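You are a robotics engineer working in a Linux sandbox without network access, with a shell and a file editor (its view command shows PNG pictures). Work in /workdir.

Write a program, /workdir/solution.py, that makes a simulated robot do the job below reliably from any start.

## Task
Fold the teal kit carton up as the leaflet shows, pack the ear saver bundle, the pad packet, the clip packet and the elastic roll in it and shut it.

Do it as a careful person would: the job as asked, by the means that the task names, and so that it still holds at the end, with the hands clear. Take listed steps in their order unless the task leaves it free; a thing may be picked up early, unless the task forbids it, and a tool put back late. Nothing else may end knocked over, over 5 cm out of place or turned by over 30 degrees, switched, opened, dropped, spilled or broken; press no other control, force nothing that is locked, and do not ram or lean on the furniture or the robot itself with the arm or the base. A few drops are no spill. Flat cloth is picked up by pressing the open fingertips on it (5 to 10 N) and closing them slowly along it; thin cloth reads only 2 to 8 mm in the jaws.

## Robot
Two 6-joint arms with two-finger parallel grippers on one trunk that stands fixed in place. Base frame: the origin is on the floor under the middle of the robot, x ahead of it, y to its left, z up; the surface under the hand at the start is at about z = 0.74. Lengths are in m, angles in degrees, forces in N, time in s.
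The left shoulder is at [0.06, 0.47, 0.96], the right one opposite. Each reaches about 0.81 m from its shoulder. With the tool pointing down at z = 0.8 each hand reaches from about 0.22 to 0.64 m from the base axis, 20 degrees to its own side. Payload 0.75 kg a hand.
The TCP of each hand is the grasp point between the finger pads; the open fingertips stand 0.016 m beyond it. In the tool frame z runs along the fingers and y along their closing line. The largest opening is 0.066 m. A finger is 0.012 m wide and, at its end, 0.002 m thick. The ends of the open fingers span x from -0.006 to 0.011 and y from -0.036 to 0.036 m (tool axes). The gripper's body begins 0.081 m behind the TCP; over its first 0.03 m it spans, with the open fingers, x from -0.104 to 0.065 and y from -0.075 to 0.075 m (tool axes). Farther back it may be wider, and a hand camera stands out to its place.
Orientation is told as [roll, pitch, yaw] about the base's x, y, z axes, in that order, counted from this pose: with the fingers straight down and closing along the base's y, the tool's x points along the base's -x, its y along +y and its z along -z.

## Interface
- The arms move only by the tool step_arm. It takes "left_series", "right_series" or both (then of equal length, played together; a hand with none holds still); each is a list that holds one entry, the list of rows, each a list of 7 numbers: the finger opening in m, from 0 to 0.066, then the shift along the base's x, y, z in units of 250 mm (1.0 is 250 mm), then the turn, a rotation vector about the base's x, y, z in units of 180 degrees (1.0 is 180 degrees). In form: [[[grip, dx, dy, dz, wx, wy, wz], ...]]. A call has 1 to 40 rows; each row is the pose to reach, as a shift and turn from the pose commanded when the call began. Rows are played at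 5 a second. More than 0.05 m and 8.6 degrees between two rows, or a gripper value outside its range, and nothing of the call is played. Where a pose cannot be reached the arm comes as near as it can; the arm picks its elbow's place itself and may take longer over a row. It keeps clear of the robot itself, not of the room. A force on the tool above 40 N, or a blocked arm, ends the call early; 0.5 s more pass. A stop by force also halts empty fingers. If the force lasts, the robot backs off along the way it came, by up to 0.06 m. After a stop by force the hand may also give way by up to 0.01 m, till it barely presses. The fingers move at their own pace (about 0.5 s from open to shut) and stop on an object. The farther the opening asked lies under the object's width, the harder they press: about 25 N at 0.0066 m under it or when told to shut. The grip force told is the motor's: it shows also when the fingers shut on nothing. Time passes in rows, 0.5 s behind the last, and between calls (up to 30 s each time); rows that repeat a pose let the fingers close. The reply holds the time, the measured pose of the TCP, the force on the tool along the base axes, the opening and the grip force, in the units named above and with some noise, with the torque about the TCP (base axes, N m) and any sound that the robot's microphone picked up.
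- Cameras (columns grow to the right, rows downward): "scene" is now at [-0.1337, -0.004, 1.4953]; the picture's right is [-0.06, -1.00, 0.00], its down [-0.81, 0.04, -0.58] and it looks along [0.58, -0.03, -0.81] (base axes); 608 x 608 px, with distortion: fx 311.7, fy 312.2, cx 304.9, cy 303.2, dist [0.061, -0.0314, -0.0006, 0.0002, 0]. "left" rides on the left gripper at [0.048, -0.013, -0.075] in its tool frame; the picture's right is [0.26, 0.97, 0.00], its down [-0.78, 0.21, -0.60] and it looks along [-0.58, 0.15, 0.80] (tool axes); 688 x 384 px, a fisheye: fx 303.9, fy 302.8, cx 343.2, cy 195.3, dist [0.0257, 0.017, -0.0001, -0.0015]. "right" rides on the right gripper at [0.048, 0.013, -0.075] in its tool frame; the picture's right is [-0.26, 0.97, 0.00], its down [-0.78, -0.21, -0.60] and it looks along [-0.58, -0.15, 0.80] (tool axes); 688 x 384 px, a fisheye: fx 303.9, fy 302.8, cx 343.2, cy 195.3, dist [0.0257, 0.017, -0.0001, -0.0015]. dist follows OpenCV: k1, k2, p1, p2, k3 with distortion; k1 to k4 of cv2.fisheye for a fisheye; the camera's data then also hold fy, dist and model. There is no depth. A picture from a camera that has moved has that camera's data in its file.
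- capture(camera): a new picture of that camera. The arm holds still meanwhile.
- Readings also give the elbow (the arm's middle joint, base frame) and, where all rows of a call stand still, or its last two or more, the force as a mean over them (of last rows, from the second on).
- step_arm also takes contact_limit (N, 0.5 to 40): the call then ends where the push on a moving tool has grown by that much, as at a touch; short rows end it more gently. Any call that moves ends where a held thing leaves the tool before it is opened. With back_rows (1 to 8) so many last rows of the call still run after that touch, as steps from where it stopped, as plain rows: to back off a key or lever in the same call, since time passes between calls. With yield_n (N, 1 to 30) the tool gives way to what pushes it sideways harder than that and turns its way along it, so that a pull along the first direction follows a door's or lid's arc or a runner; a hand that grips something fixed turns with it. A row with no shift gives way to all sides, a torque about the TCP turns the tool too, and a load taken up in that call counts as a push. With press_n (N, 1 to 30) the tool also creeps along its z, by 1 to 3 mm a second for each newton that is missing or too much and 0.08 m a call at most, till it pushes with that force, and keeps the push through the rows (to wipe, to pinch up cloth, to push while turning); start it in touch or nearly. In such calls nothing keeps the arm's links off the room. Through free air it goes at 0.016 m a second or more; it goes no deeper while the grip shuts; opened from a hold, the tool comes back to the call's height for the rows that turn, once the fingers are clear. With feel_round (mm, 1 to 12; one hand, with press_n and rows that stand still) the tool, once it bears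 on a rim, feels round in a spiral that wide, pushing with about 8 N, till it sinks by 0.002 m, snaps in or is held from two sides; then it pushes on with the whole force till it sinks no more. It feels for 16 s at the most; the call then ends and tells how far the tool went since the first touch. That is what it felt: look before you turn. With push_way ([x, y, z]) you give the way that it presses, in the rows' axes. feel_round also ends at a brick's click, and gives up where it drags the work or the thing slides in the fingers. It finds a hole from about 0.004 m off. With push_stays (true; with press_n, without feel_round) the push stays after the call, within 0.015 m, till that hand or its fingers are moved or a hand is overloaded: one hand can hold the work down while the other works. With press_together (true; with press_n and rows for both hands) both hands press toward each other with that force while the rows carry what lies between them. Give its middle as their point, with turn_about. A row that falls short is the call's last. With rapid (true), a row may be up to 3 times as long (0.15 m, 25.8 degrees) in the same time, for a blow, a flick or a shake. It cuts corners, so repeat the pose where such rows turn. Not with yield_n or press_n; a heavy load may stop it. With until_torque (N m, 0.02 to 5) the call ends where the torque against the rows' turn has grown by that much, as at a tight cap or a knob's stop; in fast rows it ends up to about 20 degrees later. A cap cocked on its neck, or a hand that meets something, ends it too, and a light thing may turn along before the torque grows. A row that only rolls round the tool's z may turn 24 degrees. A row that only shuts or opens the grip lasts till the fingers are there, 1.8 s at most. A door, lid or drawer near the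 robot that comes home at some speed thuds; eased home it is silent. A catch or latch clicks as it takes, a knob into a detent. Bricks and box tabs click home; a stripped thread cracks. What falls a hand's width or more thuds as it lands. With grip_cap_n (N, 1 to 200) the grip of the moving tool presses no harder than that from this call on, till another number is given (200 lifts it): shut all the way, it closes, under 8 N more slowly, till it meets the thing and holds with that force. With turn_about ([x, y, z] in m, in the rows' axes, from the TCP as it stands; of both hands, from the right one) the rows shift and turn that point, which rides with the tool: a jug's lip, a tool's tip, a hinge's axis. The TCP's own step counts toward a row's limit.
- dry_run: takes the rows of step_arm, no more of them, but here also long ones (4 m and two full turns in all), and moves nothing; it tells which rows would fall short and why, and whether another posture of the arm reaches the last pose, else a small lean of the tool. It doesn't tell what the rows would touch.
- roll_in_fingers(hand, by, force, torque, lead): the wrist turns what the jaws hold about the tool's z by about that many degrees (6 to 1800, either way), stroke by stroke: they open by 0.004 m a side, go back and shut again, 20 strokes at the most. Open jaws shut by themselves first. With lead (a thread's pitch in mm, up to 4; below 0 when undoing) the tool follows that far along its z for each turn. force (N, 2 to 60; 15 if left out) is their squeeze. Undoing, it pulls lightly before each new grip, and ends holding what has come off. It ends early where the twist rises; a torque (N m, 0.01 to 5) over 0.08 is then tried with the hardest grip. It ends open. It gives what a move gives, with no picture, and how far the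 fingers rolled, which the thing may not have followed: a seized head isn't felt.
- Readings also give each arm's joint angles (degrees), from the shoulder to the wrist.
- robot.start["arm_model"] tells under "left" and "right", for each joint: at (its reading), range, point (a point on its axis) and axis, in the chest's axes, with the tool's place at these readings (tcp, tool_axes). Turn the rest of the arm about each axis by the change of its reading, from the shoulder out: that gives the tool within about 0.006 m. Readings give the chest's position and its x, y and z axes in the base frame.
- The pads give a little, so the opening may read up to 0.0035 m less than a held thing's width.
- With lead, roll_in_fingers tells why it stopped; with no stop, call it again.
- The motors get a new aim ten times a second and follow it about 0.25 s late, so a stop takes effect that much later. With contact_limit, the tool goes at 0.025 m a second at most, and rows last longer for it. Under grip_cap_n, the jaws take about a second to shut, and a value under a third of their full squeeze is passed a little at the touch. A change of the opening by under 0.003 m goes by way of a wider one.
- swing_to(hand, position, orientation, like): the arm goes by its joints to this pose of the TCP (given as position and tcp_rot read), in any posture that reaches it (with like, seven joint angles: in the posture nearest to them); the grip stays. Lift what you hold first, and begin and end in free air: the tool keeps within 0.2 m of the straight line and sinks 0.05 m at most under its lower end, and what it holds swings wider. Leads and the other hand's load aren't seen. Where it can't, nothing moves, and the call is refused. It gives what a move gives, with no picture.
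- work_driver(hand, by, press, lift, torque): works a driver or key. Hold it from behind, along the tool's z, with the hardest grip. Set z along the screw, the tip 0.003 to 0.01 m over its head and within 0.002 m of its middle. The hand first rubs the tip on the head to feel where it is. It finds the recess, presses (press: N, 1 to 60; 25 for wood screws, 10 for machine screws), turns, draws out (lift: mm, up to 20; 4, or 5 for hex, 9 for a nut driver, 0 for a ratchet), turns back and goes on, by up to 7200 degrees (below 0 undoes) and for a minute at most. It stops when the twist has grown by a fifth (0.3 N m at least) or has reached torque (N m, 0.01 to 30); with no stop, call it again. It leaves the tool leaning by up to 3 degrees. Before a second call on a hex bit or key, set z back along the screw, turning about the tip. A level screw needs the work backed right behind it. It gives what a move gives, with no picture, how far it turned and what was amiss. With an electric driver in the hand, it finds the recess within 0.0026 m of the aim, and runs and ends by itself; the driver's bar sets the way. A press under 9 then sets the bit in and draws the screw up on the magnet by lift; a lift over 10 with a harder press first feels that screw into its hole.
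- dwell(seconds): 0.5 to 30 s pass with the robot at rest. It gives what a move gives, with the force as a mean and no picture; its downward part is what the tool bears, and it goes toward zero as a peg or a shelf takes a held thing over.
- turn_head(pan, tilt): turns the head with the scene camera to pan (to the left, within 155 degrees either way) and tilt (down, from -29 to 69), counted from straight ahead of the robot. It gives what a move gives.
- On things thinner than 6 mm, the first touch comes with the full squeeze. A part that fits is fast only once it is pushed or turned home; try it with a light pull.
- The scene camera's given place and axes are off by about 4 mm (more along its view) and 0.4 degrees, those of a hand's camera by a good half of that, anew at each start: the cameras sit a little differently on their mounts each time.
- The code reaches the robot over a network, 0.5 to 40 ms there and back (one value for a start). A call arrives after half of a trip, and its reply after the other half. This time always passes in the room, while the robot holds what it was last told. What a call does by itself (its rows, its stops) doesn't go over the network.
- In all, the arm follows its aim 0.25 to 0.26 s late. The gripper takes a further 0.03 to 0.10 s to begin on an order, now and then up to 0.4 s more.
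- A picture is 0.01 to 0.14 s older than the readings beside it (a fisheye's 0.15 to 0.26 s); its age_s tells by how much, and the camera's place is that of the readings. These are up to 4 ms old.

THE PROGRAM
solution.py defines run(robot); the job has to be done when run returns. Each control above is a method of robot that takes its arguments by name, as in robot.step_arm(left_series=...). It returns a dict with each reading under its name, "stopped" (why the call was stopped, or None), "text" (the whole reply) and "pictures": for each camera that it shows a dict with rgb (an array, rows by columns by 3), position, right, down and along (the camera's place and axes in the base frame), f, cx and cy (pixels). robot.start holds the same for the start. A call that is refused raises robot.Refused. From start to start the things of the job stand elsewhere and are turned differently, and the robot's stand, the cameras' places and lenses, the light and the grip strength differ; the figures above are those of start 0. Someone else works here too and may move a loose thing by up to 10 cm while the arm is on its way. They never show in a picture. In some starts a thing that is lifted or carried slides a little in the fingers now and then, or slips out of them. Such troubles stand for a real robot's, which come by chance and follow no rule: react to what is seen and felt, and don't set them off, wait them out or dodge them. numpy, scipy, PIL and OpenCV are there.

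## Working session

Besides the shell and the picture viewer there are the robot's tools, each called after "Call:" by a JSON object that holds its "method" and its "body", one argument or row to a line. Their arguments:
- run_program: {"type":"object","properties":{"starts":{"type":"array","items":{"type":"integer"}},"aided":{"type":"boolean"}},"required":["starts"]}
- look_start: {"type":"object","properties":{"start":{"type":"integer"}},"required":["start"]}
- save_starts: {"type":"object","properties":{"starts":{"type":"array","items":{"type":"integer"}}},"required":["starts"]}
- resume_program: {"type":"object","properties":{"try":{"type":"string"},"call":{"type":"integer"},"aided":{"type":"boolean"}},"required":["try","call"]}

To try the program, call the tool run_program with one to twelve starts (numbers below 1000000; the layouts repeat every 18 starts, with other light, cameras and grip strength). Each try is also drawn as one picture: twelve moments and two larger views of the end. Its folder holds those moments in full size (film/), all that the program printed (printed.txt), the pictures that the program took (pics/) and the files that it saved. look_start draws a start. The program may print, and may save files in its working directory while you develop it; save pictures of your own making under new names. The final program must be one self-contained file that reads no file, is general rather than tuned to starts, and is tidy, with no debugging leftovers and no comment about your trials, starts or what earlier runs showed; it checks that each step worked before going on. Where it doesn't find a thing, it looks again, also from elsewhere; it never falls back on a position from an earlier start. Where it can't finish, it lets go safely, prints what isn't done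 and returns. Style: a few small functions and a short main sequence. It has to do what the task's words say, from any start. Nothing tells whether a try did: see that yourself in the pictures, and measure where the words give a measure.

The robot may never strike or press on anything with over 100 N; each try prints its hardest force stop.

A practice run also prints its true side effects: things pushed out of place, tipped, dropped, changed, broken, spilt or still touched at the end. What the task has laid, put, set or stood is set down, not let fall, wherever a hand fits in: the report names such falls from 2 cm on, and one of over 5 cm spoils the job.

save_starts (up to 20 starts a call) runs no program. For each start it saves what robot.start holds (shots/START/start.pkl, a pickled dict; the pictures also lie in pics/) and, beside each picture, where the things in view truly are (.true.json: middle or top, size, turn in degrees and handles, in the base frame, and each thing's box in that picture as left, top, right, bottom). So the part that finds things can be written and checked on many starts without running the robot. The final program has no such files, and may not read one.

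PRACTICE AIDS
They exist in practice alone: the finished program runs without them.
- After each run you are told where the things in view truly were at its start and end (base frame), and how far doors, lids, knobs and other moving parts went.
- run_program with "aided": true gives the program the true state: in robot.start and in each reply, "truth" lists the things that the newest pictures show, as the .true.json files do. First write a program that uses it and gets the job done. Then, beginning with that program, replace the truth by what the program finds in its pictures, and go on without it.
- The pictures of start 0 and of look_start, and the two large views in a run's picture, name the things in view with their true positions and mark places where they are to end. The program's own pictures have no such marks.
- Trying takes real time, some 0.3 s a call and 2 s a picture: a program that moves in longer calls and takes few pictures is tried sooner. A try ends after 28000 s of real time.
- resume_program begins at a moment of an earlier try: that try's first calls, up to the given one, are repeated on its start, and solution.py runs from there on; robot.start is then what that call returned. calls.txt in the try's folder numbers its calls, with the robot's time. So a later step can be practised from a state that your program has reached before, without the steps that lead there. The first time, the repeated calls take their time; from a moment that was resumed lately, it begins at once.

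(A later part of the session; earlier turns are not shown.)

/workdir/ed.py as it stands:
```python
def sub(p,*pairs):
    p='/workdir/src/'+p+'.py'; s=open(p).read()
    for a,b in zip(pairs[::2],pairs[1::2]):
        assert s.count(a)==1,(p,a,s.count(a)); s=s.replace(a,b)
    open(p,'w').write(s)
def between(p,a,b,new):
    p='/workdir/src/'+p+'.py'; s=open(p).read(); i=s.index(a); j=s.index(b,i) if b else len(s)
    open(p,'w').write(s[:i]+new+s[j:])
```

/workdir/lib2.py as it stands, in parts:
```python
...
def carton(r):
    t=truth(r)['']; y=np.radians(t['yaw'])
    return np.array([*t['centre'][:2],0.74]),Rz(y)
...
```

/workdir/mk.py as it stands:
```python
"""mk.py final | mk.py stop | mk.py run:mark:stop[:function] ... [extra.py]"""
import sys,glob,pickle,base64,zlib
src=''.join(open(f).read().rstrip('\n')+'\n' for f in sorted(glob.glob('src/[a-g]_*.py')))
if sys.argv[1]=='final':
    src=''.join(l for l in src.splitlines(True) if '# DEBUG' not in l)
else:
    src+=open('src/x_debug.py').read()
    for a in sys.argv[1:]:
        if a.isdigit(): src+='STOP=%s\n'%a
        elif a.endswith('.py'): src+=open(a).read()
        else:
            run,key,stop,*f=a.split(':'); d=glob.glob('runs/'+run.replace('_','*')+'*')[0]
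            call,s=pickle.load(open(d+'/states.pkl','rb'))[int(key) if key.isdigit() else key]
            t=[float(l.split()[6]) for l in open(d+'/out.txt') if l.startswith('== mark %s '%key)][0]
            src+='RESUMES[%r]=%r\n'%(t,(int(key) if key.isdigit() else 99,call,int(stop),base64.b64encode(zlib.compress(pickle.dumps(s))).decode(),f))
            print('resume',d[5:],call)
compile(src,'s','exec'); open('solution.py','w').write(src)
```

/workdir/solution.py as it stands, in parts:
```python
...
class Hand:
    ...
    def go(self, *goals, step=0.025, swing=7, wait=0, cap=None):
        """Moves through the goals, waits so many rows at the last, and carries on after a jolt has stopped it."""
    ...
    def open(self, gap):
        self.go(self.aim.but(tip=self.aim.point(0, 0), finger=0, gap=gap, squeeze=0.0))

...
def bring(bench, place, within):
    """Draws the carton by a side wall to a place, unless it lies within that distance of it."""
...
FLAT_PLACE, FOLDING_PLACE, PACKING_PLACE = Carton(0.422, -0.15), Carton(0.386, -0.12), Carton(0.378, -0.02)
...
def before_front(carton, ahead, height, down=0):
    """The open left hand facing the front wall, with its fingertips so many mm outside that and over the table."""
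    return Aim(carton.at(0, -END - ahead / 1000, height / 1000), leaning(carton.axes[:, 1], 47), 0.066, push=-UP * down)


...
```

```bash
cd /workdir && cat src/f_pack.py src/f_shut.py src/x_debug.py
```

```text
# ---------------------------------------------------------------- moving the parts

SQUARE = np.stack(np.meshgrid(np.linspace(-0.5, 0.5, 11), np.linspace(-0.5, 0.5, 9), 0), -1).reshape(-1, 3)
HAND_CORNERS = np.array([(x, y * side, -z) for side in (-1, 1) for x, y, z in [
    (22, 50, 50), (-22, 50, 50), (22, 62, 75), (-22, 62, 75), (66, 8, 86), (66, 25, 86), (45, 55, 90), (25, 78, 97), (0, 78, 97),
    (-25, 78, 97), (-45, 59, 97), (-65, 40, 97), (-85, 30, 97), (-104, 15, 97), (50, 15, 160), (-50, 15, 160)]]) / 1000
PACKING_LEANS = 12, 18, 0
Room = namedtuple('Room', 'hand outside wish floor leans', defaults=(0.0, (0, 10, -12, 20, 30, -24, 40)))


def crowding(chart, part, places, margin, fingers=True):
    """How much of a map's marks the part would cover at each place, with a margin and the fingers at its sides."""
    points = SQUARE * (part.length + 2 * margin, part.width + 2 * margin, 0)
    if fingers:
        points = np.r_[points, SQUARE * (5 * margin, part.width + 0.016 + 3.3 * margin, 0)]
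    return marked(chart, places[..., None, :] + points @ turn(UP, part.yaw).T).mean(-1)


def others(bench, part):
    return drawn(other.outlines()[0] for other in bench.parts.values() if other.name != part.name)


def grip_on(part, lean, roll=0.0):
    """The hand across the part, heading along its yaw."""
    gap = min(0.066, part.width + 0.02)
    height = 0.005 + abs(np.radians(roll)) * gap / 2.4
    return Aim(part.middle + UP * height, leaning(toward(X, Y, part.yaw), lean) @ turn(X, roll), gap)


def corners(aim, ample=1.0):
    return HAND_CORNERS * (ample, ample, 1) @ aim.axes.T


def best_grip(bench, hand, part, lean, wary):
    """The part, turned as that hand best takes it at that lean, and the hand's sideways lean; or None."""
    crowd, costs, most = others(bench, part), {}, np.degrees(0.008 / part.width)
    for taken, roll in product(part.symmetries(), np.array([0, -1, 1, -1.5, 1.5]) * most):
        grip = grip_on(taken, lean, roll)
        if bench.clutter.leaves_room(grip.tip, corners(grip), wary):
            costs[taken, roll] = (abs(grip.joints(hand.side)[5]) + 10 * abs(roll) + 15000 * taken.width
                                  + 2000 * crowding(crowd, taken, part.middle, 0.008))
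    return next(((taken, roll) for taken, roll in sorted(costs, key=costs.get) if hand.can_reach(grip_on(taken, lean, roll))), None)


def best_place(bench, part, lean, room):
    """The part as it would lie at the best free place in the room, or None."""
    stride = 1 if room.floor else 2
    places = np.pad(GRID[::stride, ::stride][~room.outside[::stride, ::stride]], [(0, 0), (0, 1)], constant_values=TABLE)
    crowd, costs = others(bench, part) | bench.clutter.plain, {}
    for yaw in np.arange(-30, 136, 15) * (-1 if room.hand is bench.left else 1):
        placed, free = part._replace(yaw=yaw), places
        for now_or_later in (lean, PACKING_LEANS[0]):
            free = free[bench.clutter.leaves_room(free, corners(grip_on(placed, now_or_later), 1.1))]
        free = free[crowding(room.outside, placed, free, 0.01) == 0]
        free = free[crowding(crowd, placed, free, 0.001 if room.floor else 0.005) == 0]
        cost = np.linalg.norm(free - room.wish.middle, axis=1) + crowding(crowd, placed, free, 0.008) / 4
        for (x, y, _), value in zip(free, cost + 0.08 * abs(np.sin(np.radians(yaw - room.wish.yaw)))):
            costs[placed._replace(x=x, y=y)] = value
    easy = (placed for placed in sorted(costs, key=costs.get) if room.hand.leeway(grip_on(placed, lean)) > 0)
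    return next((placed for placed in islice(easy, 0, 60, 12) if room.hand.can_reach(grip_on(placed, lean))), None)


def plan_move(bench, parts, rooms):
    """The first move that can be made of one of these parts into one of these rooms."""
    for part, room in ((part, room(bench, part)) for part in parts for room in rooms):
        if abs(room.hand.other.aim.tip[1]) < 0.35:
            bench.stand_by(room.hand.other)
        for wary, lean in product((True, False), room.leans):
            grip = best_grip(bench, room.hand, part, lean, wary)
            placed = grip and best_place(bench, grip[0], lean, room)
            if placed:
                return room.hand, *grip, lean, placed, room.floor
    raise Failed(f'there is no way to move the {parts[0].name}')


def clear_way(bench, hand, start, goal):
    """The lowest way to the goal that keeps the hand off the clutter: it turns on the way, at the end or at the start."""
    wary = all(bench.clutter.leaves_room(aim.tip, corners(aim)) for aim in (start, goal))
    for height in (0, 0.04, 0.08, 0.12):
        first, last = start.moved(UP * height), goal.moved(UP * height)
        for between in (last, last.but(axes=first.axes), first.but(axes=last.axes)):
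            aims = hand.route(first, between, 0.03, 20) + hand.route(between, last, 0.03, 20)
            if all(hand.leeway(aim) > -3 and bench.clutter.leaves_room(aim.tip, corners(aim), wary) for aim in aims):
                return first, between, last, goal
    return start.moved(UP * 0.04), goal.moved(UP * 0.04), goal


def look_at(bench, hand, part, lean, roll):
    """The part as the hand's camera shows it from above and, where there is room, from a little behind; or None."""
    above = grip_on(part, lean, roll).moved(UP * 0.08).but(gap=0.066)
    behind = above.moved(-toward(X, Y, part.yaw) * max(0.0, 0.02 + 0.075 * np.radians(lean)))
    hand.go(*clear_way(bench, hand, hand.aim, behind if bench.clutter.leaves_room(behind.tip, corners(behind, 1.15)) else above))
    seen = find_part(part, bench.view(hand), 0.04)
    report_part(bench, seen)  # DEBUG
    return seen


def carry(bench, hand, start, goal, height):
    way = clear_way(bench, hand, start.moved(UP * height), goal.moved(UP * height))
    hand.go(*[aim.but(gap=0.0) for aim in way], step=0.018)


def follow_carton(bench, hand, goal):
    """A goal in the carton, shifted to where that now lies; None if it is out of sight or out of reach."""
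    found = find_carton(turned(bench.carton, 24), [bench.view(), bench.view(hand)])
    if not found or abs(found.yaw - bench.carton.yaw) > 5:
        return None
    shifted = goal.moved(found.origin - bench.carton.origin)
    say('  follow', (shifted.tip - goal.tip).round(3))  # DEBUG
    return shifted if found.distance(bench.carton) < 0.01 or hand.can_reach(shifted) else None


def move(bench, hand, part, roll, lean, placed, floor):
    """Looks at the part from close by, takes it and sets it down as planned; afterwards the bench knows where it lies."""
    def holds():
        return abs(hand.width - part.width) < 0.012

    say('move', part.name, hand.side, 'yaw %.0f roll %.0f lean %d to %.3f %.3f %d' % (part.yaw, roll, lean, *placed[4:]))  # DEBUG
    seen = look_at(bench, hand, part, lean, roll)
    if seen and np.linalg.norm(seen.middle - part.middle) < 0.015 and abs(seen.yaw - part.yaw) < 10:
        grip, height = grip_on(seen, lean, roll), 0.068 if floor else 0.032
        goal = grip_on(placed, lean).but(tip=placed.middle + UP * (grip.tip[2] - TABLE + floor))
        hand.go(grip.moved(UP * 0.06), grip, step=0.012)
        rep(hand, 'at part')  # DEBUG
        hand.shut(16)
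        if holds():
            carry(bench, hand, grip, goal, height)
        rep(hand, 'carried')  # DEBUG
        if holds() and floor:
            planned, goal = goal, follow_carton(bench, hand, goal) or grip
            carry(bench, hand, planned, goal, height)
        if holds():
            hand.go(goal.but(gap=0.0), step=0.01)
            if goal is not grip:
                seen, roll = placed._replace(x=goal.tip[0], y=goal.tip[1]), 0.0
        hand.open(min(0.066, max(hand.width, part.width) + 0.01))
        hand.rise(0.06)
        seen = look_at(bench, hand, seen, lean, roll)
    if seen:
        bench.parts[part.name] = seen
    else:
        bench.stand_by(hand)
        bench.find(part)


def halfway(bench, part):
    """The table between the hands."""
    return Room(bench.right, ~drawn([rectangle(0.26, 0.22) + (0.35, 0.1, 0)]), part._replace(x=0.32, y=0.1, yaw=90))


def aside(bench, part):
    """The table to the left of where the carton is folded."""
    x, y = np.moveaxis(GRID, -1, 0)
    free = (y > np.where(abs(x - 0.37) < 0.035, 0.135, 0.105)) & (y < 0.4) & (x < 0.62)
    return Room(bench.left, ~free, part._replace(x=np.clip(part.x, 0.28, 0.48), y=0.16, yaw=90))


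def inside(bench, part):
    carton, (across, along, yaw) = bench.carton, SLOTS[part.name]
    x, y, _ = carton.at(across, along, 0)
    floor = drawn([carton.origin + rectangle(2 * SIDE - CARD, 2 * SIDE - 2 * CARD) @ carton.axes.T])
    return Room(bench.left, ~floor, part._replace(x=x, y=y, yaw=carton.yaw + yaw), CARD, PACKING_LEANS)


def make_room(bench):
    """Moves those parts aside that lie where the carton is to be folded."""
    for _ in range(16):
        waiting = [part for part in bench.parts.values() if crowding(aside(bench, part).outside, part, part.middle, 0.005)]
        if not waiting:
            return bench.stand_by(bench.left)
        waiting.sort(key=lambda part: -np.linalg.norm(part.middle - SHOULDER['left']))
        move(bench, *plan_move(bench, waiting, (aside, halfway)))
    raise Failed('the parts could not be moved aside')


def pack(bench):
    for _ in range(20):
        waiting = [part for part in bench.parts.values() if crowding(inside(bench, part).outside, part, part.middle, 0.005, False)]
        if not waiting:
            return
        move(bench, *plan_move(bench, waiting, (inside, aside, halfway)))
        if bench.locate(bench.left) > 0.015 or bench.carton.distance(PACKING_PLACE) > 0.045:
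            bring(bench, PACKING_PLACE, 0.025)
            bench.stand_by()
            for kind in KIT:
                bench.find(kind)
    raise Failed('the parts could not be put in')


# ---------------------------------------------------------------- shutting

def before_front(carton, ahead, height, down=0):
    """The open left hand facing the front wall, with its fingertips so many mm outside that and over the table."""
    return Aim(carton.at(0, -END - ahead / 1000, height / 1000), leaning(carton.axes[:, 1], 47), 0.066, push=-UP * down)


def lid_seen(bench, back, lid, flap):
    """Looks at the lid, expected with these folds, and returns how far it is turned over: 180 degrees when shut."""
    bench.carton = bench.carton.folded({'back': back, 'lid': lid, 'flap': flap})
    bench.locate(bench.left, 'lid', 'flap')
    return bench.carton.folds['back'] + bench.carton.folds['lid']


def swing_lid_over(bench):
    """Pushes the back wall up and the lid over from behind, while the left hand keeps the box from sliding."""
    (left, right), carton = bench.hands, bench.carton
    right.go(*[under_lid(carton, *stage).but(gap=0.0) for stage in [(45, 0.45), (10, 0.42), (10, 0.315)]])
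    left.go(before_front(carton, 30, 80), before_front(carton, 7, 36))
    right.go(under_lid(carton, 30, 0.315).but(gap=0.0), *[behind_lid(carton, *stage) for stage in [
        (45, 0, 0.15, 60), (60, 0, 0.13, 66), (72, 2, 0.09, 66), (82, 3, 0.054, 66)]])
    rep(right, 'lid up')  # DEBUG
    right.go(behind_lid(carton, 91, 8, lean=66), behind_lid(carton, 92, 22, lean=66),
             *[behind_lid(carton, 92 - lid / 60, lid) for lid in (28, 35, 43, 50, 60, 70)], step=0.006)
    rep(right, 'lid 70')  # DEBUG
    left.go(before_front(carton, 35, 55), before_front(carton, 50, 130))
    return lid_seen(bench, 90, 66, 70) > 145


def tuck_flap(bench):
    """Pushes the flap in with the left fingertips, and lowers the lid with both hands in turn till it is behind the front wall."""
    (left, right), carton = bench.hands, bench.carton
    lid, flap = np.clip((carton.folds['lid'], carton.folds['flap']), (60, 55), (69, 80))

    def at_flap(lid, flap, off):
        tip = carton.folded({'lid': lid, 'flap': flap}).on('flap', np.array([0, 0.374, -off / 1000]))
        return before_front(carton, 0, 0).but(tip=tip)

    left.go(at_flap(lid, flap, 30), at_flap(lid, flap, 2), at_flap(lid, 92, 0), at_flap(lid + 2, 115, -1), step=0.006)
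    for lower in np.linspace(lid + 2, 78, 5)[1:]:
        right.go(behind_lid(carton, 90.5, lower + 69 - lid), step=0.004)
        left.go(at_flap(lower, 115, -1), step=0.006)
        rep(left, 'tuck')  # DEBUG
    right.go(behind_lid(carton, 90, 83).but(push=-UP * 5), step=0.004)
    rep(right, '83')  # DEBUG
    left.go(before_front(carton, 25, 75), before_front(carton, 40, 120))
    if lid_seen(bench, 90, 84, 93) > 168 and bench.carton.folds['flap'] > 82:
        return True
    right.go(behind_lid(bench.carton, 91, 70), step=0.004)
    lid_seen(bench, 90, 66, 70)
    return False


def press_lid(bench):
    (left, right), carton = bench.hands, bench.carton
    left.go(before_front(carton, -32, 115), before_front(carton, -32, 80))
    left.go(before_front(carton, -32, 62, 2), step=0.005, wait=25)
    rep(left, 'shut')  # DEBUG


def shut_lid(bench):
    left, right = bench.hands
    for _ in range(4):
        left.go(Aim(bench.carton.at(0, -0.12, 0.12), leaning(bench.carton.axes[:, 1], 5), 0.066))
        bench.locate(left)
        bring(bench, PACKING_PLACE, 0.05)
        tucked = swing_lid_over(bench) and any(tuck_flap(bench) for _ in range(3))
        if tucked:
            press_lid(bench)
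        right.go(right.aim.moved(-right.aim.axes[:, 2] * 0.12))
        left.go(left.aim.moved(UP * 0.03), before_front(bench.carton, 40, 130))
        rep(left, 'free')  # DEBUG
        bench.stand_by(right)
        if lid_seen(bench, *((90, 90, 90) if tucked else (52, 44, 70))) > 174:
            return bench.stand_by(left)
    raise Failed('the lid would not stay shut')

import pickle, time, base64, zlib, traceback
LOG=[]; SEEN={}; TRUE={}; STATES={}; BASE=0; FIRST=0; STOP=99; STATE=None; EXTRA=[]; RESUMES={}
OUT=open('out.txt','w') if __name__!='dry' else None
def say(*a): print(*a,file=OUT,flush=True)
NM={('side',1):'right side',('side',-1):'left side',('wing',1):'right lid wing',('wing',-1):'left lid wing','front':'front wall','top':'wall top','inner':'inner wall','back':'back wall','lid':'lid','flap':'lid flap',**{('ear',s,e):f'{a} {b} ear' for s,a in((1,'right'),(-1,'left')) for e,b in((1,'back'),(-1,'front'))}}
def short(n): return ''.join(w[0] for w in n.split())
def note(r): TRUE.update({t['name'].replace('teal kit carton','').strip():t for t in r.get('truth',[])})
class Spy:
    def __init__(s,robot): s.r=robot; s.start=robot.start; s.Refused=robot.Refused; note(s.start)
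    def __getattr__(s,n):
        def f(**k):
            r=getattr(s.r,n)(**k); LOG.append((n,k,r)); note(r)
            if 'heard' in r: say('   SOUND',BASE+len(LOG),r['heard'])
            return r
        return f
def angs():
    T=TRUE; s=''
    for n,t in T.items():
        if 'now' in t and abs(t['now']-SEEN.get(n,0))>1.4: SEEN[n]=t['now']; s+=short(n)+'=%.0f '%t['now']
    if '' in T:
        c=np.r_[np.array(T['']['centre'])*1000,T['']['yaw']%360,T['']['tilt']]
        if abs(c-SEEN.get('C',0)).max()>1.8: SEEN['C']=c; s+='C%.0f,%.0f,%.0f/%.0f/%.0f'%tuple(c)
    return s
def rep(h,tag=''):
    say(BASE+len(LOG),tag,h.side[0],'e%.0f,%.0f,%.0f'%tuple(h.error().round(3)*1000+0),'F%d'%h.reply[h.side+'_contact_force'][2],'g%.1f/%.0f'%(h.width*1000,h.reply[h.side+'_grip_force']),angs())
def report(b,c,doubtful=()):
    s='%d see %.0f,%.0f/%.1f'%(BASE+len(LOG),*c.origin[:2]*1000,c.yaw); LOG[-1][2]['belief']=[(*x.origin[:2],x.yaw,x.folds) for x in (b.carton,c)],doubtful
    if '' in TRUE: s+=' err %.0f,%.0f/%.1f'%(*(c.origin-TRUE['']['centre'])[:2]*1000,c.yaw-TRUE['']['yaw']%360)
    for k,n in NM.items():
        t=TRUE.get(n,{}).get('now')
        if k in doubtful or abs(c.folds[k]-(b.carton.folds[k] if t is None else t))>6: s+=' %s=%.0f'%(short(n),c.folds[k])+('' if t is None else '(%.0f)'%t)
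    say(s)
def report_part(b,p):
    if not p: return say('  part not seen')
    t=TRUE.get(p.name); say('  ',p.name[:4],'%.0f,%.0f/%.0f s%.2f'%(p.x*1000,p.y*1000,p.yaw,search.score),'err %.0f,%.0f/%.0f z%.0f'%(*(p.middle-t['centre'])[:2]*1000,0 if p.round else (p.yaw-t['yaw']+90)%180-90,t['centre'][2]*1000-740) if t else '')
def state(b):
    c=b.carton
    return dict(off=[h.offsets for h in b.hands],aims=[vars(h.aim) for h in b.hands],err=[k.error for k in b.cameras.values()],carton=c and (*c.origin[:2],c.yaw,c.folds),parts={k:tuple(p) for k,p in b.parts.items()},clutter=b.clutter and (b.clutter.plain,b.clutter.wary),eye=b.clutter and b.clutter.view.pose,clicks=b.left.clicks)
def restore(b,s):
    for h,o in zip(b.hands,s['off']): h.offsets=o
    for k,e in zip(b.cameras.values(),s['err']): k.error=e
    b.carton=Carton(*s['carton']); b.parts={k:Part(*p) for k,p in s['parts'].items()}; b.clutter=Clutter.__new__(Clutter); b.clutter.plain,b.clutter.wary=s['clutter'] if len(s['clutter'])==2 else [s['clutter']]*2; b.left.clicks=s['clicks']
    b.clutter.view=View.__new__(View); b.clutter.view.pose=s['eye']
    b.left.take_stock()
    for h,a in zip(b.hands,s['aims']): h.aim=h.aim.but(gap=a['gap'],squeeze=a['squeeze'])
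    for h,a in zip(b.hands,s['aims']):
        if a['push'].any(): h.go(Aim(**a))
def mark(b,name):
    b.left.reply=b.right.reply=b.robot.dwell(seconds=0.5); STATES[name]=BASE+len(LOG),state(b); say('== mark',name,'call',BASE+len(LOG),'t',b.left.reply['clock'],angs())
def run(robot):
    global FIRST,BASE,STOP,STATE,EXTRA
    if robot.start['clock']>1: FIRST,BASE,STOP,STATE,EXTRA=RESUMES[min(RESUMES,key=lambda t:abs(t-robot.start['clock']))]
    b=Bench(Spy(robot))
    try:
        if STATE: restore(b,pickle.loads(zlib.decompress(base64.b64decode(STATE))))
        for i,(name,step) in enumerate(STEPS):
            if FIRST<=i<STOP: step(b); mark(b,i+1)
        for f in EXTRA: globals()[f](b)
    except Failed as e: say('FAILED',e)
    except Exception: say(traceback.format_exc())
    finally: pickle.dump((robot.start,LOG),open('log.pkl','wb')); pickle.dump({**STATES,'end':(0,state(b))},open('states.pkl','wb'))
```

```bash
cd /workdir && cat > t.py <<'E'
from ed import *
sub('f_shut',"""    (left, right), carton = bench.hands, bench.carton
    left.go(before_front(carton, -32, 115)""","""    left, carton = bench.left, bench.carton
    left.go(before_front(carton, -32, 115)""",
"""        bring(bench, PACKING_PLACE, 0.05)
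""","""        if bench.carton.folds['back'] + bench.carton.folds['lid'] < 75:
            bring(bench, PACKING_PLACE, 0.05)
""")
E
python3 t.py; python3 mk.py final; python3 -m pyflakes solution.py 2>&1 | head; python3 - <<'E'
import ast,re
s=open('/workdir/solution.py').read()
t=ast.parse(s)
names=set()
for n in ast.walk(t):
    if isinstance(n,(ast.FunctionDef,ast.ClassDef)): names.add(n.name)
    if isinstance(n,ast.Name) and isinstance(n.ctx,ast.Store): names.add(n.id)
    if isinstance(n,ast.arg): names.add(n.arg)
    if isinstance(n,ast.alias): names.add(n.asname or n.name)
print([n for n in names if len(re.findall(r'\b'+n+r'\b',s))<2])
for f in ast.walk(t):
    if isinstance(f,ast.FunctionDef):
        st={n.id for n in ast.walk(f) if isinstance(n,ast.Name) and isinstance(n.ctx,ast.Store)}|{a.arg for a in f.args.args}
        ld={n.id for n in ast.walk(f) if isinstance(n,ast.Name) and isinstance(n.ctx,ast.Load)}
        if st-ld-{'_','self'}: print(f.name,st-ld)
print(len(s.splitlines()),max(map(len,s.splitlines())))
E
python3 mk.py 99; cp -r src old/src_1045
```

```text
python3.13: No module named pyflakes
['run']
1608 140
```

Call:
{"method": "run_program", "body": {
  "starts": [318,319,320,321,322,323,324,325,326,327,328,329],
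  "aided": true
}}

```text
start 318: the program ran to its end; ended at 504 s after 429 calls; force stops 1, the hardest at 40 N; side effects: none; picture: runs/112_start318/film.png
truly, at the start (base frame, m): teal kit carton middle [0.493, -0.318, 0.741], turned 175.0 degrees; ear saver bundle middle [0.324, 0.075, 0.75], turned -142.0 degrees; teal kit carton inside top [0.493, -0.32, 0.743], turned 175.0 degrees; pad packet middle [0.482, 0.094, 0.751], turned -176.0 degrees; clip packet middle [0.574, -0.042, 0.751], turned -116.0 degrees; elastic roll middle [0.472, -0.047, 0.75], turned -58.0 degrees; teal kit carton right side middle [0.37, -0.307, 0.741], turned to 0.0 degrees (shut 90.0, open 0.0); teal kit carton right back ear middle [0.359, -0.434, 0.741], turned to 0.0 degrees (shut 90.0, open 0.0); teal kit carton back wall middle [0.481, -0.446, 0.741], turned to -0.0 degrees (shut 90.0, open 0.0); teal kit carton right front ear middle [0.382, -0.18, 0.741], turned to -0.0 degrees (shut 90.0, open 0.0); teal kit carton front wall middle [0.505, -0.191, 0.741], turned to -0.0 degrees (shut 90.0, open 0.0); teal kit carton left side middle [0.616, -0.33, 0.741], turned to 0.0 degrees (shut 90.0, open 0.0); teal kit carton wall top middle [0.508, -0.161, 0.741], turned to -0.0 degrees (shut 90.0, open 0.0); teal kit carton left back ear middle [0.604, -0.457, 0.741], turned to 0.0 degrees (shut 90.0, open 0.0); teal kit carton right lid wing middle [0.357, -0.562, 0.741], turned to 0.0 degrees (shut 90.0, open 0.0); teal kit carton lid middle [0.47, -0.569, 0.741], turned to 0.0 degrees (shut 90.0, open 0.0)
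truly, at the end (base frame, m): teal kit carton middle [0.493, -0.318, 0.741], turned 175.0 degrees; ear saver bundle middle [0.293, 0.067, 0.752], turned -60.0 degrees; teal kit carton inside top [0.493, -0.32, 0.743], turned 175.0 degrees; pad packet middle [0.369, 0.206, 0.751], turned 92.0 degrees; clip packet middle [0.313, 0.131, 0.751], turned -13.0 degrees; elastic roll middle [0.43, 0.169, 0.75], turned -106.0 degrees; wide pad middle [0.295, 0.23, 0.749], turned -85.0 degrees; wide pad middle [0.295, 0.37, 0.749], turned -94.0 degrees; wide pad middle [0.295, 0.44, 0.749], turned -87.0 degrees; temple pad middle [0.35, 0.43, 0.749], turned -93.0 degrees; temple pad middle [0.35, 0.365, 0.749], turned -86.0 degrees; wide pad middle [0.295, 0.3, 0.749], turned -88.0 degrees; teal kit carton right front ear middle [0.382, -0.18, 0.741], turned to -0.0 degrees (shut 90.0, open 0.0); chin guard middle [0.441, 0.34, 0.747], turned -88.0 degrees; teal kit carton inner wall middle [0.511, -0.132, 0.741], turned to 0.0 degrees (shut 90.0, open 0.0); shield visor middle [0.549, 0.34, 0.82], turned -93.0 degrees
truly, parts that move: teal kit carton right side turns from 90 (shut) to 0 (open) degrees: 0 at the start, 0 to 0 on the way, 0 at the end; teal kit carton right back ear turns from 90 (shut) to 0 (open) degrees: 0 at the start, 0 to 0 on the way, 0 at the end; teal kit carton back wall turns from 90 (shut) to 0 (open) degrees: -0 at the start, -0 to -0 on the way, -0 at the end; teal kit carton right front ear turns from 90 (shut) to 0 (open) degrees: -0 at the start, -0 to -0 on the way, -0 at the end; teal kit carton front wall turns from 90 (shut) to 0 (open) degrees: -0 at the start, -0 to -0 on the way, -0 at the end; teal kit carton left side turns from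 90 (shut) to 0 (open) degrees: 0 at the start, 0 to 0 on the way, 0 at the end; teal kit carton wall top turns from 90 (shut) to 0 (open) degrees: -0 at the start, -0 to -0 on the way, -0 at the end; teal kit carton left back ear turns from 90 (shut) to 0 (open) degrees: 0 at the start, 0 to 0 on the way, 0 at the end

start 319: the program ran to its end; ended at 944 s after 483 calls; force stops 1, the hardest at 40 N; side effects: none; picture: runs/112_start319/film.png
truly, at the start (base frame, m): teal kit carton middle [0.419, -0.347, 0.741], turned 159.0 degrees; ear saver bundle middle [0.415, 0.153, 0.75], turned -166.0 degrees; teal kit carton inside top [0.419, -0.349, 0.743], turned 159.0 degrees; pad packet middle [0.492, -0.039, 0.751], turned 26.0 degrees; clip packet middle [0.616, -0.043, 0.751], turned -139.0 degrees; elastic roll middle [0.37, -0.008, 0.75], turned -162.0 degrees; teal kit carton right side middle [0.304, -0.303, 0.741], turned to 0.0 degrees (shut 90.0, open 0.0); teal kit carton right back ear middle [0.259, -0.423, 0.741], turned to 0.0 degrees (shut 90.0, open 0.0); teal kit carton back wall middle [0.374, -0.467, 0.741], turned to -0.0 degrees (shut 90.0, open 0.0); teal kit carton right front ear middle [0.349, -0.184, 0.741], turned to -0.0 degrees (shut 90.0, open 0.0); teal kit carton front wall middle [0.465, -0.227, 0.741], turned to -0.0 degrees (shut 90.0, open 0.0); wide pad middle [0.295, 0.23, 0.749], turned -85.0 degrees; teal kit carton wall top middle [0.475, -0.199, 0.741], turned to -0.0 degrees (shut 90.0, open 0.0); teal kit carton left side middle [0.534, -0.391, 0.741], turned to 0.0 degrees (shut 90.0, open 0.0); teal kit carton inner wall middle [0.486, -0.172, 0.741], turned to 0.0 degrees (shut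 90.0, open 0.0); teal kit carton left back ear middle [0.489, -0.51, 0.741], turned to 0.0 degrees (shut 90.0, open 0.0)
truly, at the end (base frame, m): teal kit carton middle [0.375, -0.016, 0.741], turned 177.0 degrees; teal kit carton inside top [0.375, -0.018, 0.743], turned 177.0 degrees; wide pad middle [0.295, 0.37, 0.749], turned -94.0 degrees; wide pad middle [0.295, 0.44, 0.749], turned -87.0 degrees; temple pad middle [0.35, 0.43, 0.749], turned -93.0 degrees; temple pad middle [0.35, 0.365, 0.749], turned -86.0 degrees; wide pad middle [0.295, 0.3, 0.749], turned -88.0 degrees; chin guard middle [0.441, 0.34, 0.747], turned -88.0 degrees; wide pad middle [0.295, 0.23, 0.749], turned -85.0 degrees; shield visor middle [0.549, 0.34, 0.82], turned -93.0 degrees; teal kit carton back wall middle [0.37, -0.119, 0.768], turned to 87.7 degrees (shut 90.0, open 0.0); teal kit carton wall top middle [0.379, 0.082, 0.794], turned to 93.3 degrees (shut 90.0, open 0.0); teal kit carton front wall middle [0.379, 0.085, 0.768], turned to 89.5 degrees (shut 90.0, open 0.0); teal kit carton inner wall middle [0.379, 0.078, 0.768], turned to 85.9 degrees (shut 90.0, open 0.0); teal kit carton lid middle [0.375, -0.024, 0.792], turned to 93.6 degrees (shut 90.0, open 0.0); teal kit carton right lid wing middle [0.285, -0.017, 0.771], turned to 97.3 degrees (shut 90.0, open 0.0)
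truly, parts that move: teal kit carton right side turns from 90 (shut) to 0 (open) degrees: 0 at the start, -0.1 to 150.1 on the way, 91.2 at the end; teal kit carton right back ear turns from 90 (shut) to 0 (open) degrees: 0 at the start, -35.4 to 172 on the way, 89.5 at the end; teal kit carton back wall turns from 90 (shut) to 0 (open) degrees: -0 at the start, -2.9 to 90.5 on the way, 87.7 at the end; teal kit carton right front ear turns from 90 (shut) to 0 (open) degrees: -0 at the start, -34.9 to 153 on the way, 89.6 at the end; teal kit carton front wall turns from 90 (shut) to 0 (open) degrees: -0 at the start, -0 to 90.5 on the way, 89.5 at the end; teal kit carton wall top turns from 90 (shut) to 0 (open) degrees: -0 at the start, -0.1 to 94.1 on the way, 93.3 at the end; teal kit carton left side turns from 90 (shut) to 0 (open) degrees: 0 at the start, -0.1 to 144.6 on the way, 90.9 at the end; teal kit carton inner wall turns from 90 (shut) to 0 (open) degrees: 0 at the start, -0.1 to 109.1 on the way, 85.9 at the end

start 320: the program ran to its end; ended at 916 s after 474 calls; force stops 0; side effects: none; picture: runs/112_start320/film.png
truly, at the start (base frame, m): teal kit carton middle [0.41, -0.268, 0.741], turned -149.0 degrees; ear saver bundle middle [0.314, 0.107, 0.75], turned -76.0 degrees; teal kit carton inside top [0.411, -0.27, 0.743], turned -149.0 degrees; pad packet middle [0.519, -0.006, 0.751], turned -108.0 degrees; clip packet middle [0.425, 0.132, 0.751], turned -82.0 degrees; elastic roll middle [0.399, 0.039, 0.75], turned 87.0 degrees; teal kit carton back wall middle [0.476, -0.378, 0.741], turned to -0.0 degrees (shut 90.0, open 0.0); teal kit carton right side middle [0.304, -0.332, 0.741], turned to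 0.0 degrees (shut 90.0, open 0.0); teal kit carton left side middle [0.515, -0.204, 0.741], turned to 0.0 degrees (shut 90.0, open 0.0); teal kit carton right back ear middle [0.371, -0.441, 0.741], turned to 0.0 degrees (shut 90.0, open 0.0); teal kit carton left back ear middle [0.581, -0.314, 0.741], turned to 0.0 degrees (shut 90.0, open 0.0); teal kit carton front wall middle [0.343, -0.158, 0.741], turned to -0.0 degrees (shut 90.0, open 0.0); teal kit carton inner wall middle [0.313, -0.108, 0.741], turned to 0.0 degrees (shut 90.0, open 0.0); teal kit carton left front ear middle [0.449, -0.095, 0.741], turned to -0.0 degrees (shut 90.0, open 0.0); teal kit carton wall top middle [0.328, -0.133, 0.741], turned to -0.0 degrees (shut 90.0, open 0.0); teal kit carton right front ear middle [0.239, -0.223, 0.741], turned to -0.0 degrees (shut 90.0, open 0.0)
truly, at the end (base frame, m): teal kit carton middle [0.373, -0.015, 0.741], turned 180.0 degrees; teal kit carton inside top [0.373, -0.017, 0.743], turned 180.0 degrees; wide pad middle [0.295, 0.37, 0.749], turned -94.0 degrees; wide pad middle [0.295, 0.44, 0.749], turned -87.0 degrees; temple pad middle [0.35, 0.43, 0.749], turned -93.0 degrees; temple pad middle [0.35, 0.365, 0.749], turned -86.0 degrees; wide pad middle [0.295, 0.3, 0.749], turned -88.0 degrees; chin guard middle [0.441, 0.34, 0.747], turned -88.0 degrees; wide pad middle [0.295, 0.23, 0.749], turned -85.0 degrees; shield visor middle [0.549, 0.34, 0.82], turned -93.0 degrees; teal kit carton back wall middle [0.373, -0.118, 0.768], turned to 87.7 degrees (shut 90.0, open 0.0); teal kit carton wall top middle [0.374, 0.083, 0.794], turned to 91.4 degrees (shut 90.0, open 0.0); teal kit carton front wall middle [0.374, 0.086, 0.768],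 turned to 89.5 degrees (shut 90.0, open 0.0); teal kit carton inner wall middle [0.374, 0.079, 0.768], turned to 87.8 degrees (shut 90.0, open 0.0); teal kit carton lid flap middle [0.374, 0.075, 0.769], turned to 86.5 degrees (shut 90.0, open 0.0); teal kit carton lid middle [0.373, -0.022, 0.793], turned to 93.3 degrees (shut 90.0, open 0.0)
truly, parts that move: teal kit carton back wall turns from 90 (shut) to 0 (open) degrees: -0 at the start, -2.4 to 90.5 on the way, 87.7 at the end; teal kit carton right side turns from 90 (shut) to 0 (open) degrees: 0 at the start, -0.1 to 145.4 on the way, 90.3 at the end; teal kit carton left side turns from 90 (shut) to 0 (open) degrees: 0 at the start, -0.1 to 141.1 on the way, 90 at the end; teal kit carton right back ear turns from 90 (shut) to 0 (open) degrees: 0 at the start, -20.8 to 172 on the way, 89.5 at the end; teal kit carton left back ear turns from 90 (shut) to 0 (open) degrees: 0 at the start, -10.8 to 172 on the way, 89.5 at the end; teal kit carton front wall turns from 90 (shut) to 0 (open) degrees: -0 at the start, -0 to 90.5 on the way, 89.5 at the end; teal kit carton inner wall turns from 90 (shut) to 0 (open) degrees: 0 at the start, -0.1 to 109.8 on the way, 87.8 at the end; teal kit carton left front ear turns from 90 (shut) to 0 (open) degrees: -0 at the start, -10.6 to 153.8 on the way, 89.6 at the end

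start 321: the program ran to its end; ended at 904 s after 478 calls; force stops 2, the hardest at 40 N; side effects: none; picture: runs/112_start321/film.png
truly, at the start (base frame, m): teal kit carton middle [0.357, -0.235, 0.741], turned -154.0 degrees; ear saver bundle middle [0.251, 0.267, 0.75], turned 177.0 degrees; teal kit carton inside top [0.358, -0.237, 0.743], turned -154.0 degrees; pad packet middle [0.485, 0.066, 0.751], turned -44.0 degrees; clip packet middle [0.224, 0.069, 0.751], turned -82.0 degrees; elastic roll middle [0.505, -0.046, 0.75], turned 139.0 degrees; teal kit carton left front ear middle [0.411, -0.066, 0.741], turned to -0.0 degrees (shut 90.0, open 0.0); teal kit carton inner wall middle [0.274, -0.067, 0.741], turned to 0.0 degrees (shut 90.0, open 0.0); teal kit carton wall top middle [0.287, -0.094, 0.741], turned to -0.0 degrees (shut 90.0, open 0.0); teal kit carton front wall middle [0.3, -0.12, 0.741], turned to -0.0 degrees (shut 90.0, open 0.0); teal kit carton right side middle [0.247, -0.29, 0.741], turned to 0.0 degrees (shut 90.0, open 0.0); teal kit carton left side middle [0.468, -0.18, 0.741], turned to 0.0 degrees (shut 90.0, open 0.0); teal kit carton back wall middle [0.414, -0.35, 0.741], turned to -0.0 degrees (shut 90.0, open 0.0); teal kit carton right front ear middle [0.19, -0.176, 0.741], turned to -0.0 degrees (shut 90.0, open 0.0); teal kit carton right back ear middle [0.304, -0.404, 0.741], turned to 0.0 degrees (shut 90.0, open 0.0); teal kit carton left back ear middle [0.524, -0.295, 0.741], turned to 0.0 degrees (shut 90.0, open 0.0)
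truly, at the end (base frame, m): teal kit carton middle [0.37, -0.015, 0.741], turned 179.0 degrees; teal kit carton inside top [0.37, -0.017, 0.743], turned 179.0 degrees; shield visor middle [0.449, 0.44, 0.82], turned -93.0 degrees; chin guard middle [0.341, 0.44, 0.747], turned -88.0 degrees; temple pad middle [0.25, 0.465, 0.749], turned -86.0 degrees; temple pad middle [0.25, 0.53, 0.749], turned -93.0 degrees; teal kit carton back wall middle [0.367, -0.118, 0.768], turned to 87.7 degrees (shut 90.0, open 0.0); teal kit carton wall top middle [0.372, 0.083, 0.794], turned to 92.1 degrees (shut 90.0, open 0.0); teal kit carton front wall middle [0.372, 0.086, 0.768], turned to 89.5 degrees (shut 90.0, open 0.0); teal kit carton inner wall middle [0.372, 0.079, 0.768], turned to 87.2 degrees (shut 90.0, open 0.0); teal kit carton lid middle [0.369, -0.022, 0.792], turned to 93.4 degrees (shut 90.0, open 0.0); teal kit carton right lid wing middle [0.281, -0.017, 0.772], turned to 99.3 degrees (shut 90.0, open 0.0); teal kit carton right side middle [0.273, -0.013, 0.768], turned to 90.6 degrees (shut 90.0, open 0.0)
truly, parts that move: teal kit carton left front ear turns from 90 (shut) to 0 (open) degrees: -0 at the start, -16 to 150.7 on the way, 89.6 at the end; teal kit carton inner wall turns from 90 (shut) to 0 (open) degrees: 0 at the start, -0.1 to 109.9 on the way, 87.2 at the end; teal kit carton wall top turns from 90 (shut) to 0 (open) degrees: -0 at the start, -0.1 to 96 on the way, 92.1 at the end; teal kit carton front wall turns from 90 (shut) to 0 (open) degrees: -0 at the start, -0 to 90.5 on the way, 89.5 at the end; teal kit carton right side turns from 90 (shut) to 0 (open) degrees: 0 at the start, -0.1 to 149.5 on the way, 90.6 at the end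; teal kit carton left side turns from 90 (shut) to 0 (open) degrees: 0 at the start, -0.1 to 143.5 on the way, 90.9 at the end; teal kit carton back wall turns from 90 (shut) to 0 (open) degrees: -0 at the start, -3.4 to 90.5 on the way, 87.7 at the end; teal kit carton right front ear turns from 90 (shut) to 0 (open) degrees: -0 at the start, -33.2 to 152.9 on the way, 89.6 at the end

start 322: the program ran to its end; ended at 388 s after 228 calls; force stops 0; side effects: none; picture: runs/112_start322/film.png
truly, at the start (base frame, m): teal kit carton middle [0.319, -0.16, 0.741], turned 172.0 degrees; ear saver bundle middle [0.297, 0.149, 0.75], turned -81.0 degrees; teal kit carton inside top [0.319, -0.162, 0.743], turned 172.0 degrees; pad packet middle [0.541, 0.161, 0.751], turned -109.0 degrees; clip packet middle [0.338, 0.27, 0.751], turned -143.0 degrees; elastic roll middle [0.408, 0.134, 0.75], turned -61.0 degrees; shield visor middle [0.499, 0.44, 0.82], turned -93.0 degrees; chin guard middle [0.391, 0.44, 0.747], turned -88.0 degrees; teal kit carton front wall middle [0.338, -0.033, 0.741], turned to -0.0 degrees (shut 90.0, open 0.0); teal kit carton right front ear middle [0.216, -0.016, 0.741], turned to -0.0 degrees (shut 90.0, open 0.0); teal kit carton wall top middle [0.342, -0.003, 0.741], turned to -0.0 degrees (shut 90.0, open 0.0); teal kit carton right side middle [0.197, -0.142, 0.741], turned to 0.0 degrees (shut 90.0, open 0.0); wide pad middle [0.245, 0.33, 0.749], turned -85.0 degrees; teal kit carton inner wall middle [0.346, 0.026, 0.741], turned to 0.0 degrees (shut 90.0, open 0.0); wide pad middle [0.245, 0.4, 0.749], turned -88.0 degrees; temple pad middle [0.3, 0.465, 0.749], turned -86.0 degrees
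truly, at the end (base frame, m): teal kit carton middle [0.395, -0.151, 0.742], turned 178.0 degrees; ear saver bundle middle [0.295, 0.176, 0.75], turned -92.0 degrees; teal kit carton inside top [0.395, -0.153, 0.743], turned 178.0 degrees; pad packet middle [0.541, 0.161, 0.751], turned -109.0 degrees; clip packet middle [0.338, 0.27, 0.751], turned -143.0 degrees; elastic roll middle [0.404, 0.169, 0.75], turned -111.0 degrees; teal kit carton left side middle [0.505, -0.156, 0.764], turned to 59.2 degrees (shut 90.0, open 0.0); teal kit carton left back ear middle [0.5, -0.283, 0.764], turned to 0.1 degrees (shut 90.0, open 0.0); teal kit carton left front ear middle [0.51, -0.028, 0.764], turned to -0.0 degrees (shut 90.0, open 0.0); teal kit carton back wall middle [0.39, -0.28, 0.742], turned to -0.0 degrees (shut 90.0, open 0.0); teal kit carton front wall middle [0.4, -0.023, 0.742], turned to 0.1 degrees (shut 90.0, open 0.0); leaflet middle [0.68, -0.335, 0.873], turned -91.0 degrees; wide pad middle [0.245, 0.4, 0.749], turned -88.0 degrees; temple pad middle [0.3, 0.465, 0.749], turned -86.0 degrees; teal kit carton right side middle [0.296, -0.147, 0.768], turned to 85.3 degrees (shut 90.0, open 0.0); wide pad middle [0.245, 0.33, 0.749], turned -85.0 degrees
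truly, parts that move: teal kit carton front wall turns from 90 (shut) to 0 (open) degrees: -0 at the start, -0 to 1 on the way, 0.1 at the end; teal kit carton right front ear turns from 90 (shut) to 0 (open) degrees: -0 at the start, -31 to 0.8 on the way, -13.2 at the end; teal kit carton wall top turns from 90 (shut) to 0 (open) degrees: -0 at the start, -0.1 to -0 on the way, -0 at the end; teal kit carton right side turns from 90 (shut) to 0 (open) degrees: 0 at the start, 0 to 149.1 on the way, 85.3 at the end; teal kit carton inner wall turns from 90 (shut) to 0 (open) degrees: 0 at the start, 0 to 0 on the way, -0 at the end; teal kit carton lid turns from 90 (shut) to 0 (open) degrees: 0 at the start, 0 to 0.1 on the way, 0 at the end; teal kit carton left lid wing turns from 90 (shut) to 0 (open) degrees: 0 at the start, 0 to 0.4 on the way, 0.4 at the end; teal kit carton back wall turns from 90 (shut) to 0 (open) degrees: -0 at the start, -1.2 to 0.3 on the way, -0 at the end

start 323: the program ran to its end; ended at 843 s after 424 calls; force stops 2, the hardest at 40 N; side effects: none; picture: runs/112_start323/film.png
truly, at the start (base frame, m): teal kit carton middle [0.311, -0.159, 0.741], turned 170.0 degrees; ear saver bundle middle [0.248, 0.143, 0.75], turned -76.0 degrees; teal kit carton inside top [0.311, -0.161, 0.743], turned 170.0 degrees; pad packet middle [0.297, 0.274, 0.751], turned -135.0 degrees; clip packet middle [0.352, 0.132, 0.751], turned -80.0 degrees; elastic roll middle [0.443, 0.167, 0.75], turned -6.0 degrees; teal kit carton front wall middle [0.333, -0.033, 0.741], turned to -0.0 degrees (shut 90.0, open 0.0); teal kit carton inner wall middle [0.344, 0.025, 0.741], turned to -0.0 degrees (shut 90.0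, open 0.0); teal kit carton wall top middle [0.339, -0.004, 0.741], turned to -0.0 degrees (shut 90.0, open 0.0); teal kit carton right front ear middle [0.212, -0.013, 0.741], turned to -0.0 degrees (shut 90.0, open 0.0); teal kit carton right side middle [0.19, -0.138, 0.741], turned to -0.0 degrees (shut 90.0, open 0.0); teal kit carton left front ear middle [0.454, -0.055, 0.741], turned to -0.0 degrees (shut 90.0, open 0.0); teal kit carton left side middle [0.433, -0.181, 0.741], turned to 0.0 degrees (shut 90.0, open 0.0); wide pad middle [0.245, 0.38, 0.749], turned -85.0 degrees; teal kit carton back wall middle [0.289, -0.286, 0.741], turned to -0.0 degrees (shut 90.0, open 0.0); teal kit carton right back ear middle [0.168, -0.264, 0.741], turned to 0.0 degrees (shut 90.0, open 0.0)
truly, at the end (base frame, m): teal kit carton middle [0.363, -0.02, 0.741], turned 180.0 degrees; teal kit carton inside top [0.363, -0.022, 0.743], turned 180.0 degrees; wide pad middle [0.245, 0.38, 0.749], turned -85.0 degrees; wide pad middle [0.245, 0.45, 0.749], turned -88.0 degrees; temple pad middle [0.3, 0.515, 0.749], turned -86.0 degrees; wide pad middle [0.245, 0.52, 0.749], turned -94.0 degrees; chin guard middle [0.391, 0.49, 0.747], turned -88.0 degrees; shield visor middle [0.499, 0.491, 0.82], turned -93.0 degrees; temple pad middle [0.3, 0.58, 0.749], turned -93.0 degrees; wide pad middle [0.245, 0.59, 0.749], turned -87.0 degrees; teal kit carton back wall middle [0.362, -0.123, 0.768], turned to 87.7 degrees (shut 90.0, open 0.0); teal kit carton wall top middle [0.363, 0.079, 0.794], turned to 92.8 degrees (shut 90.0, open 0.0); teal kit carton front wall middle [0.363, 0.082, 0.768], turned to 89.5 degrees (shut 90.0, open 0.0); teal kit carton inner wall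 middle [0.363, 0.075, 0.768], turned to 86.4 degrees (shut 90.0, open 0.0); teal kit carton lid middle [0.363, -0.027, 0.792], turned to 93.6 degrees (shut 90.0, open 0.0); teal kit carton right lid wing middle [0.274, -0.023, 0.771], turned to 98.4 degrees (shut 90.0, open 0.0)
truly, parts that move: teal kit carton front wall turns from 90 (shut) to 0 (open) degrees: -0 at the start, -0 to 90.5 on the way, 89.5 at the end; teal kit carton inner wall turns from 90 (shut) to 0 (open) degrees: -0 at the start, -0.1 to 108.6 on the way, 86.4 at the end; teal kit carton wall top turns from 90 (shut) to 0 (open) degrees: -0 at the start, -0.1 to 96.4 on the way, 92.8 at the end; teal kit carton right front ear turns from 90 (shut) to 0 (open) degrees: -0 at the start, -28.8 to 152.9 on the way, 89.6 at the end; teal kit carton right side turns from 90 (shut) to 0 (open) degrees: -0 at the start, -0.1 to 148.5 on the way, 90.3 at the end; teal kit carton left front ear turns from 90 (shut) to 0 (open) degrees: -0 at the start, -17.3 to 154.2 on the way, 89.6 at the end; teal kit carton left side turns from 90 (shut) to 0 (open) degrees: 0 at the start, -0.1 to 144 on the way, 90.7 at the end; teal kit carton back wall turns from 90 (shut) to 0 (open) degrees: -0 at the start, -4 to 90.5 on the way, 87.7 at the end

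start 324: the program ran to its end; ended at 850 s after 422 calls; force stops 0; side effects: none; picture: runs/112_start324/film.png
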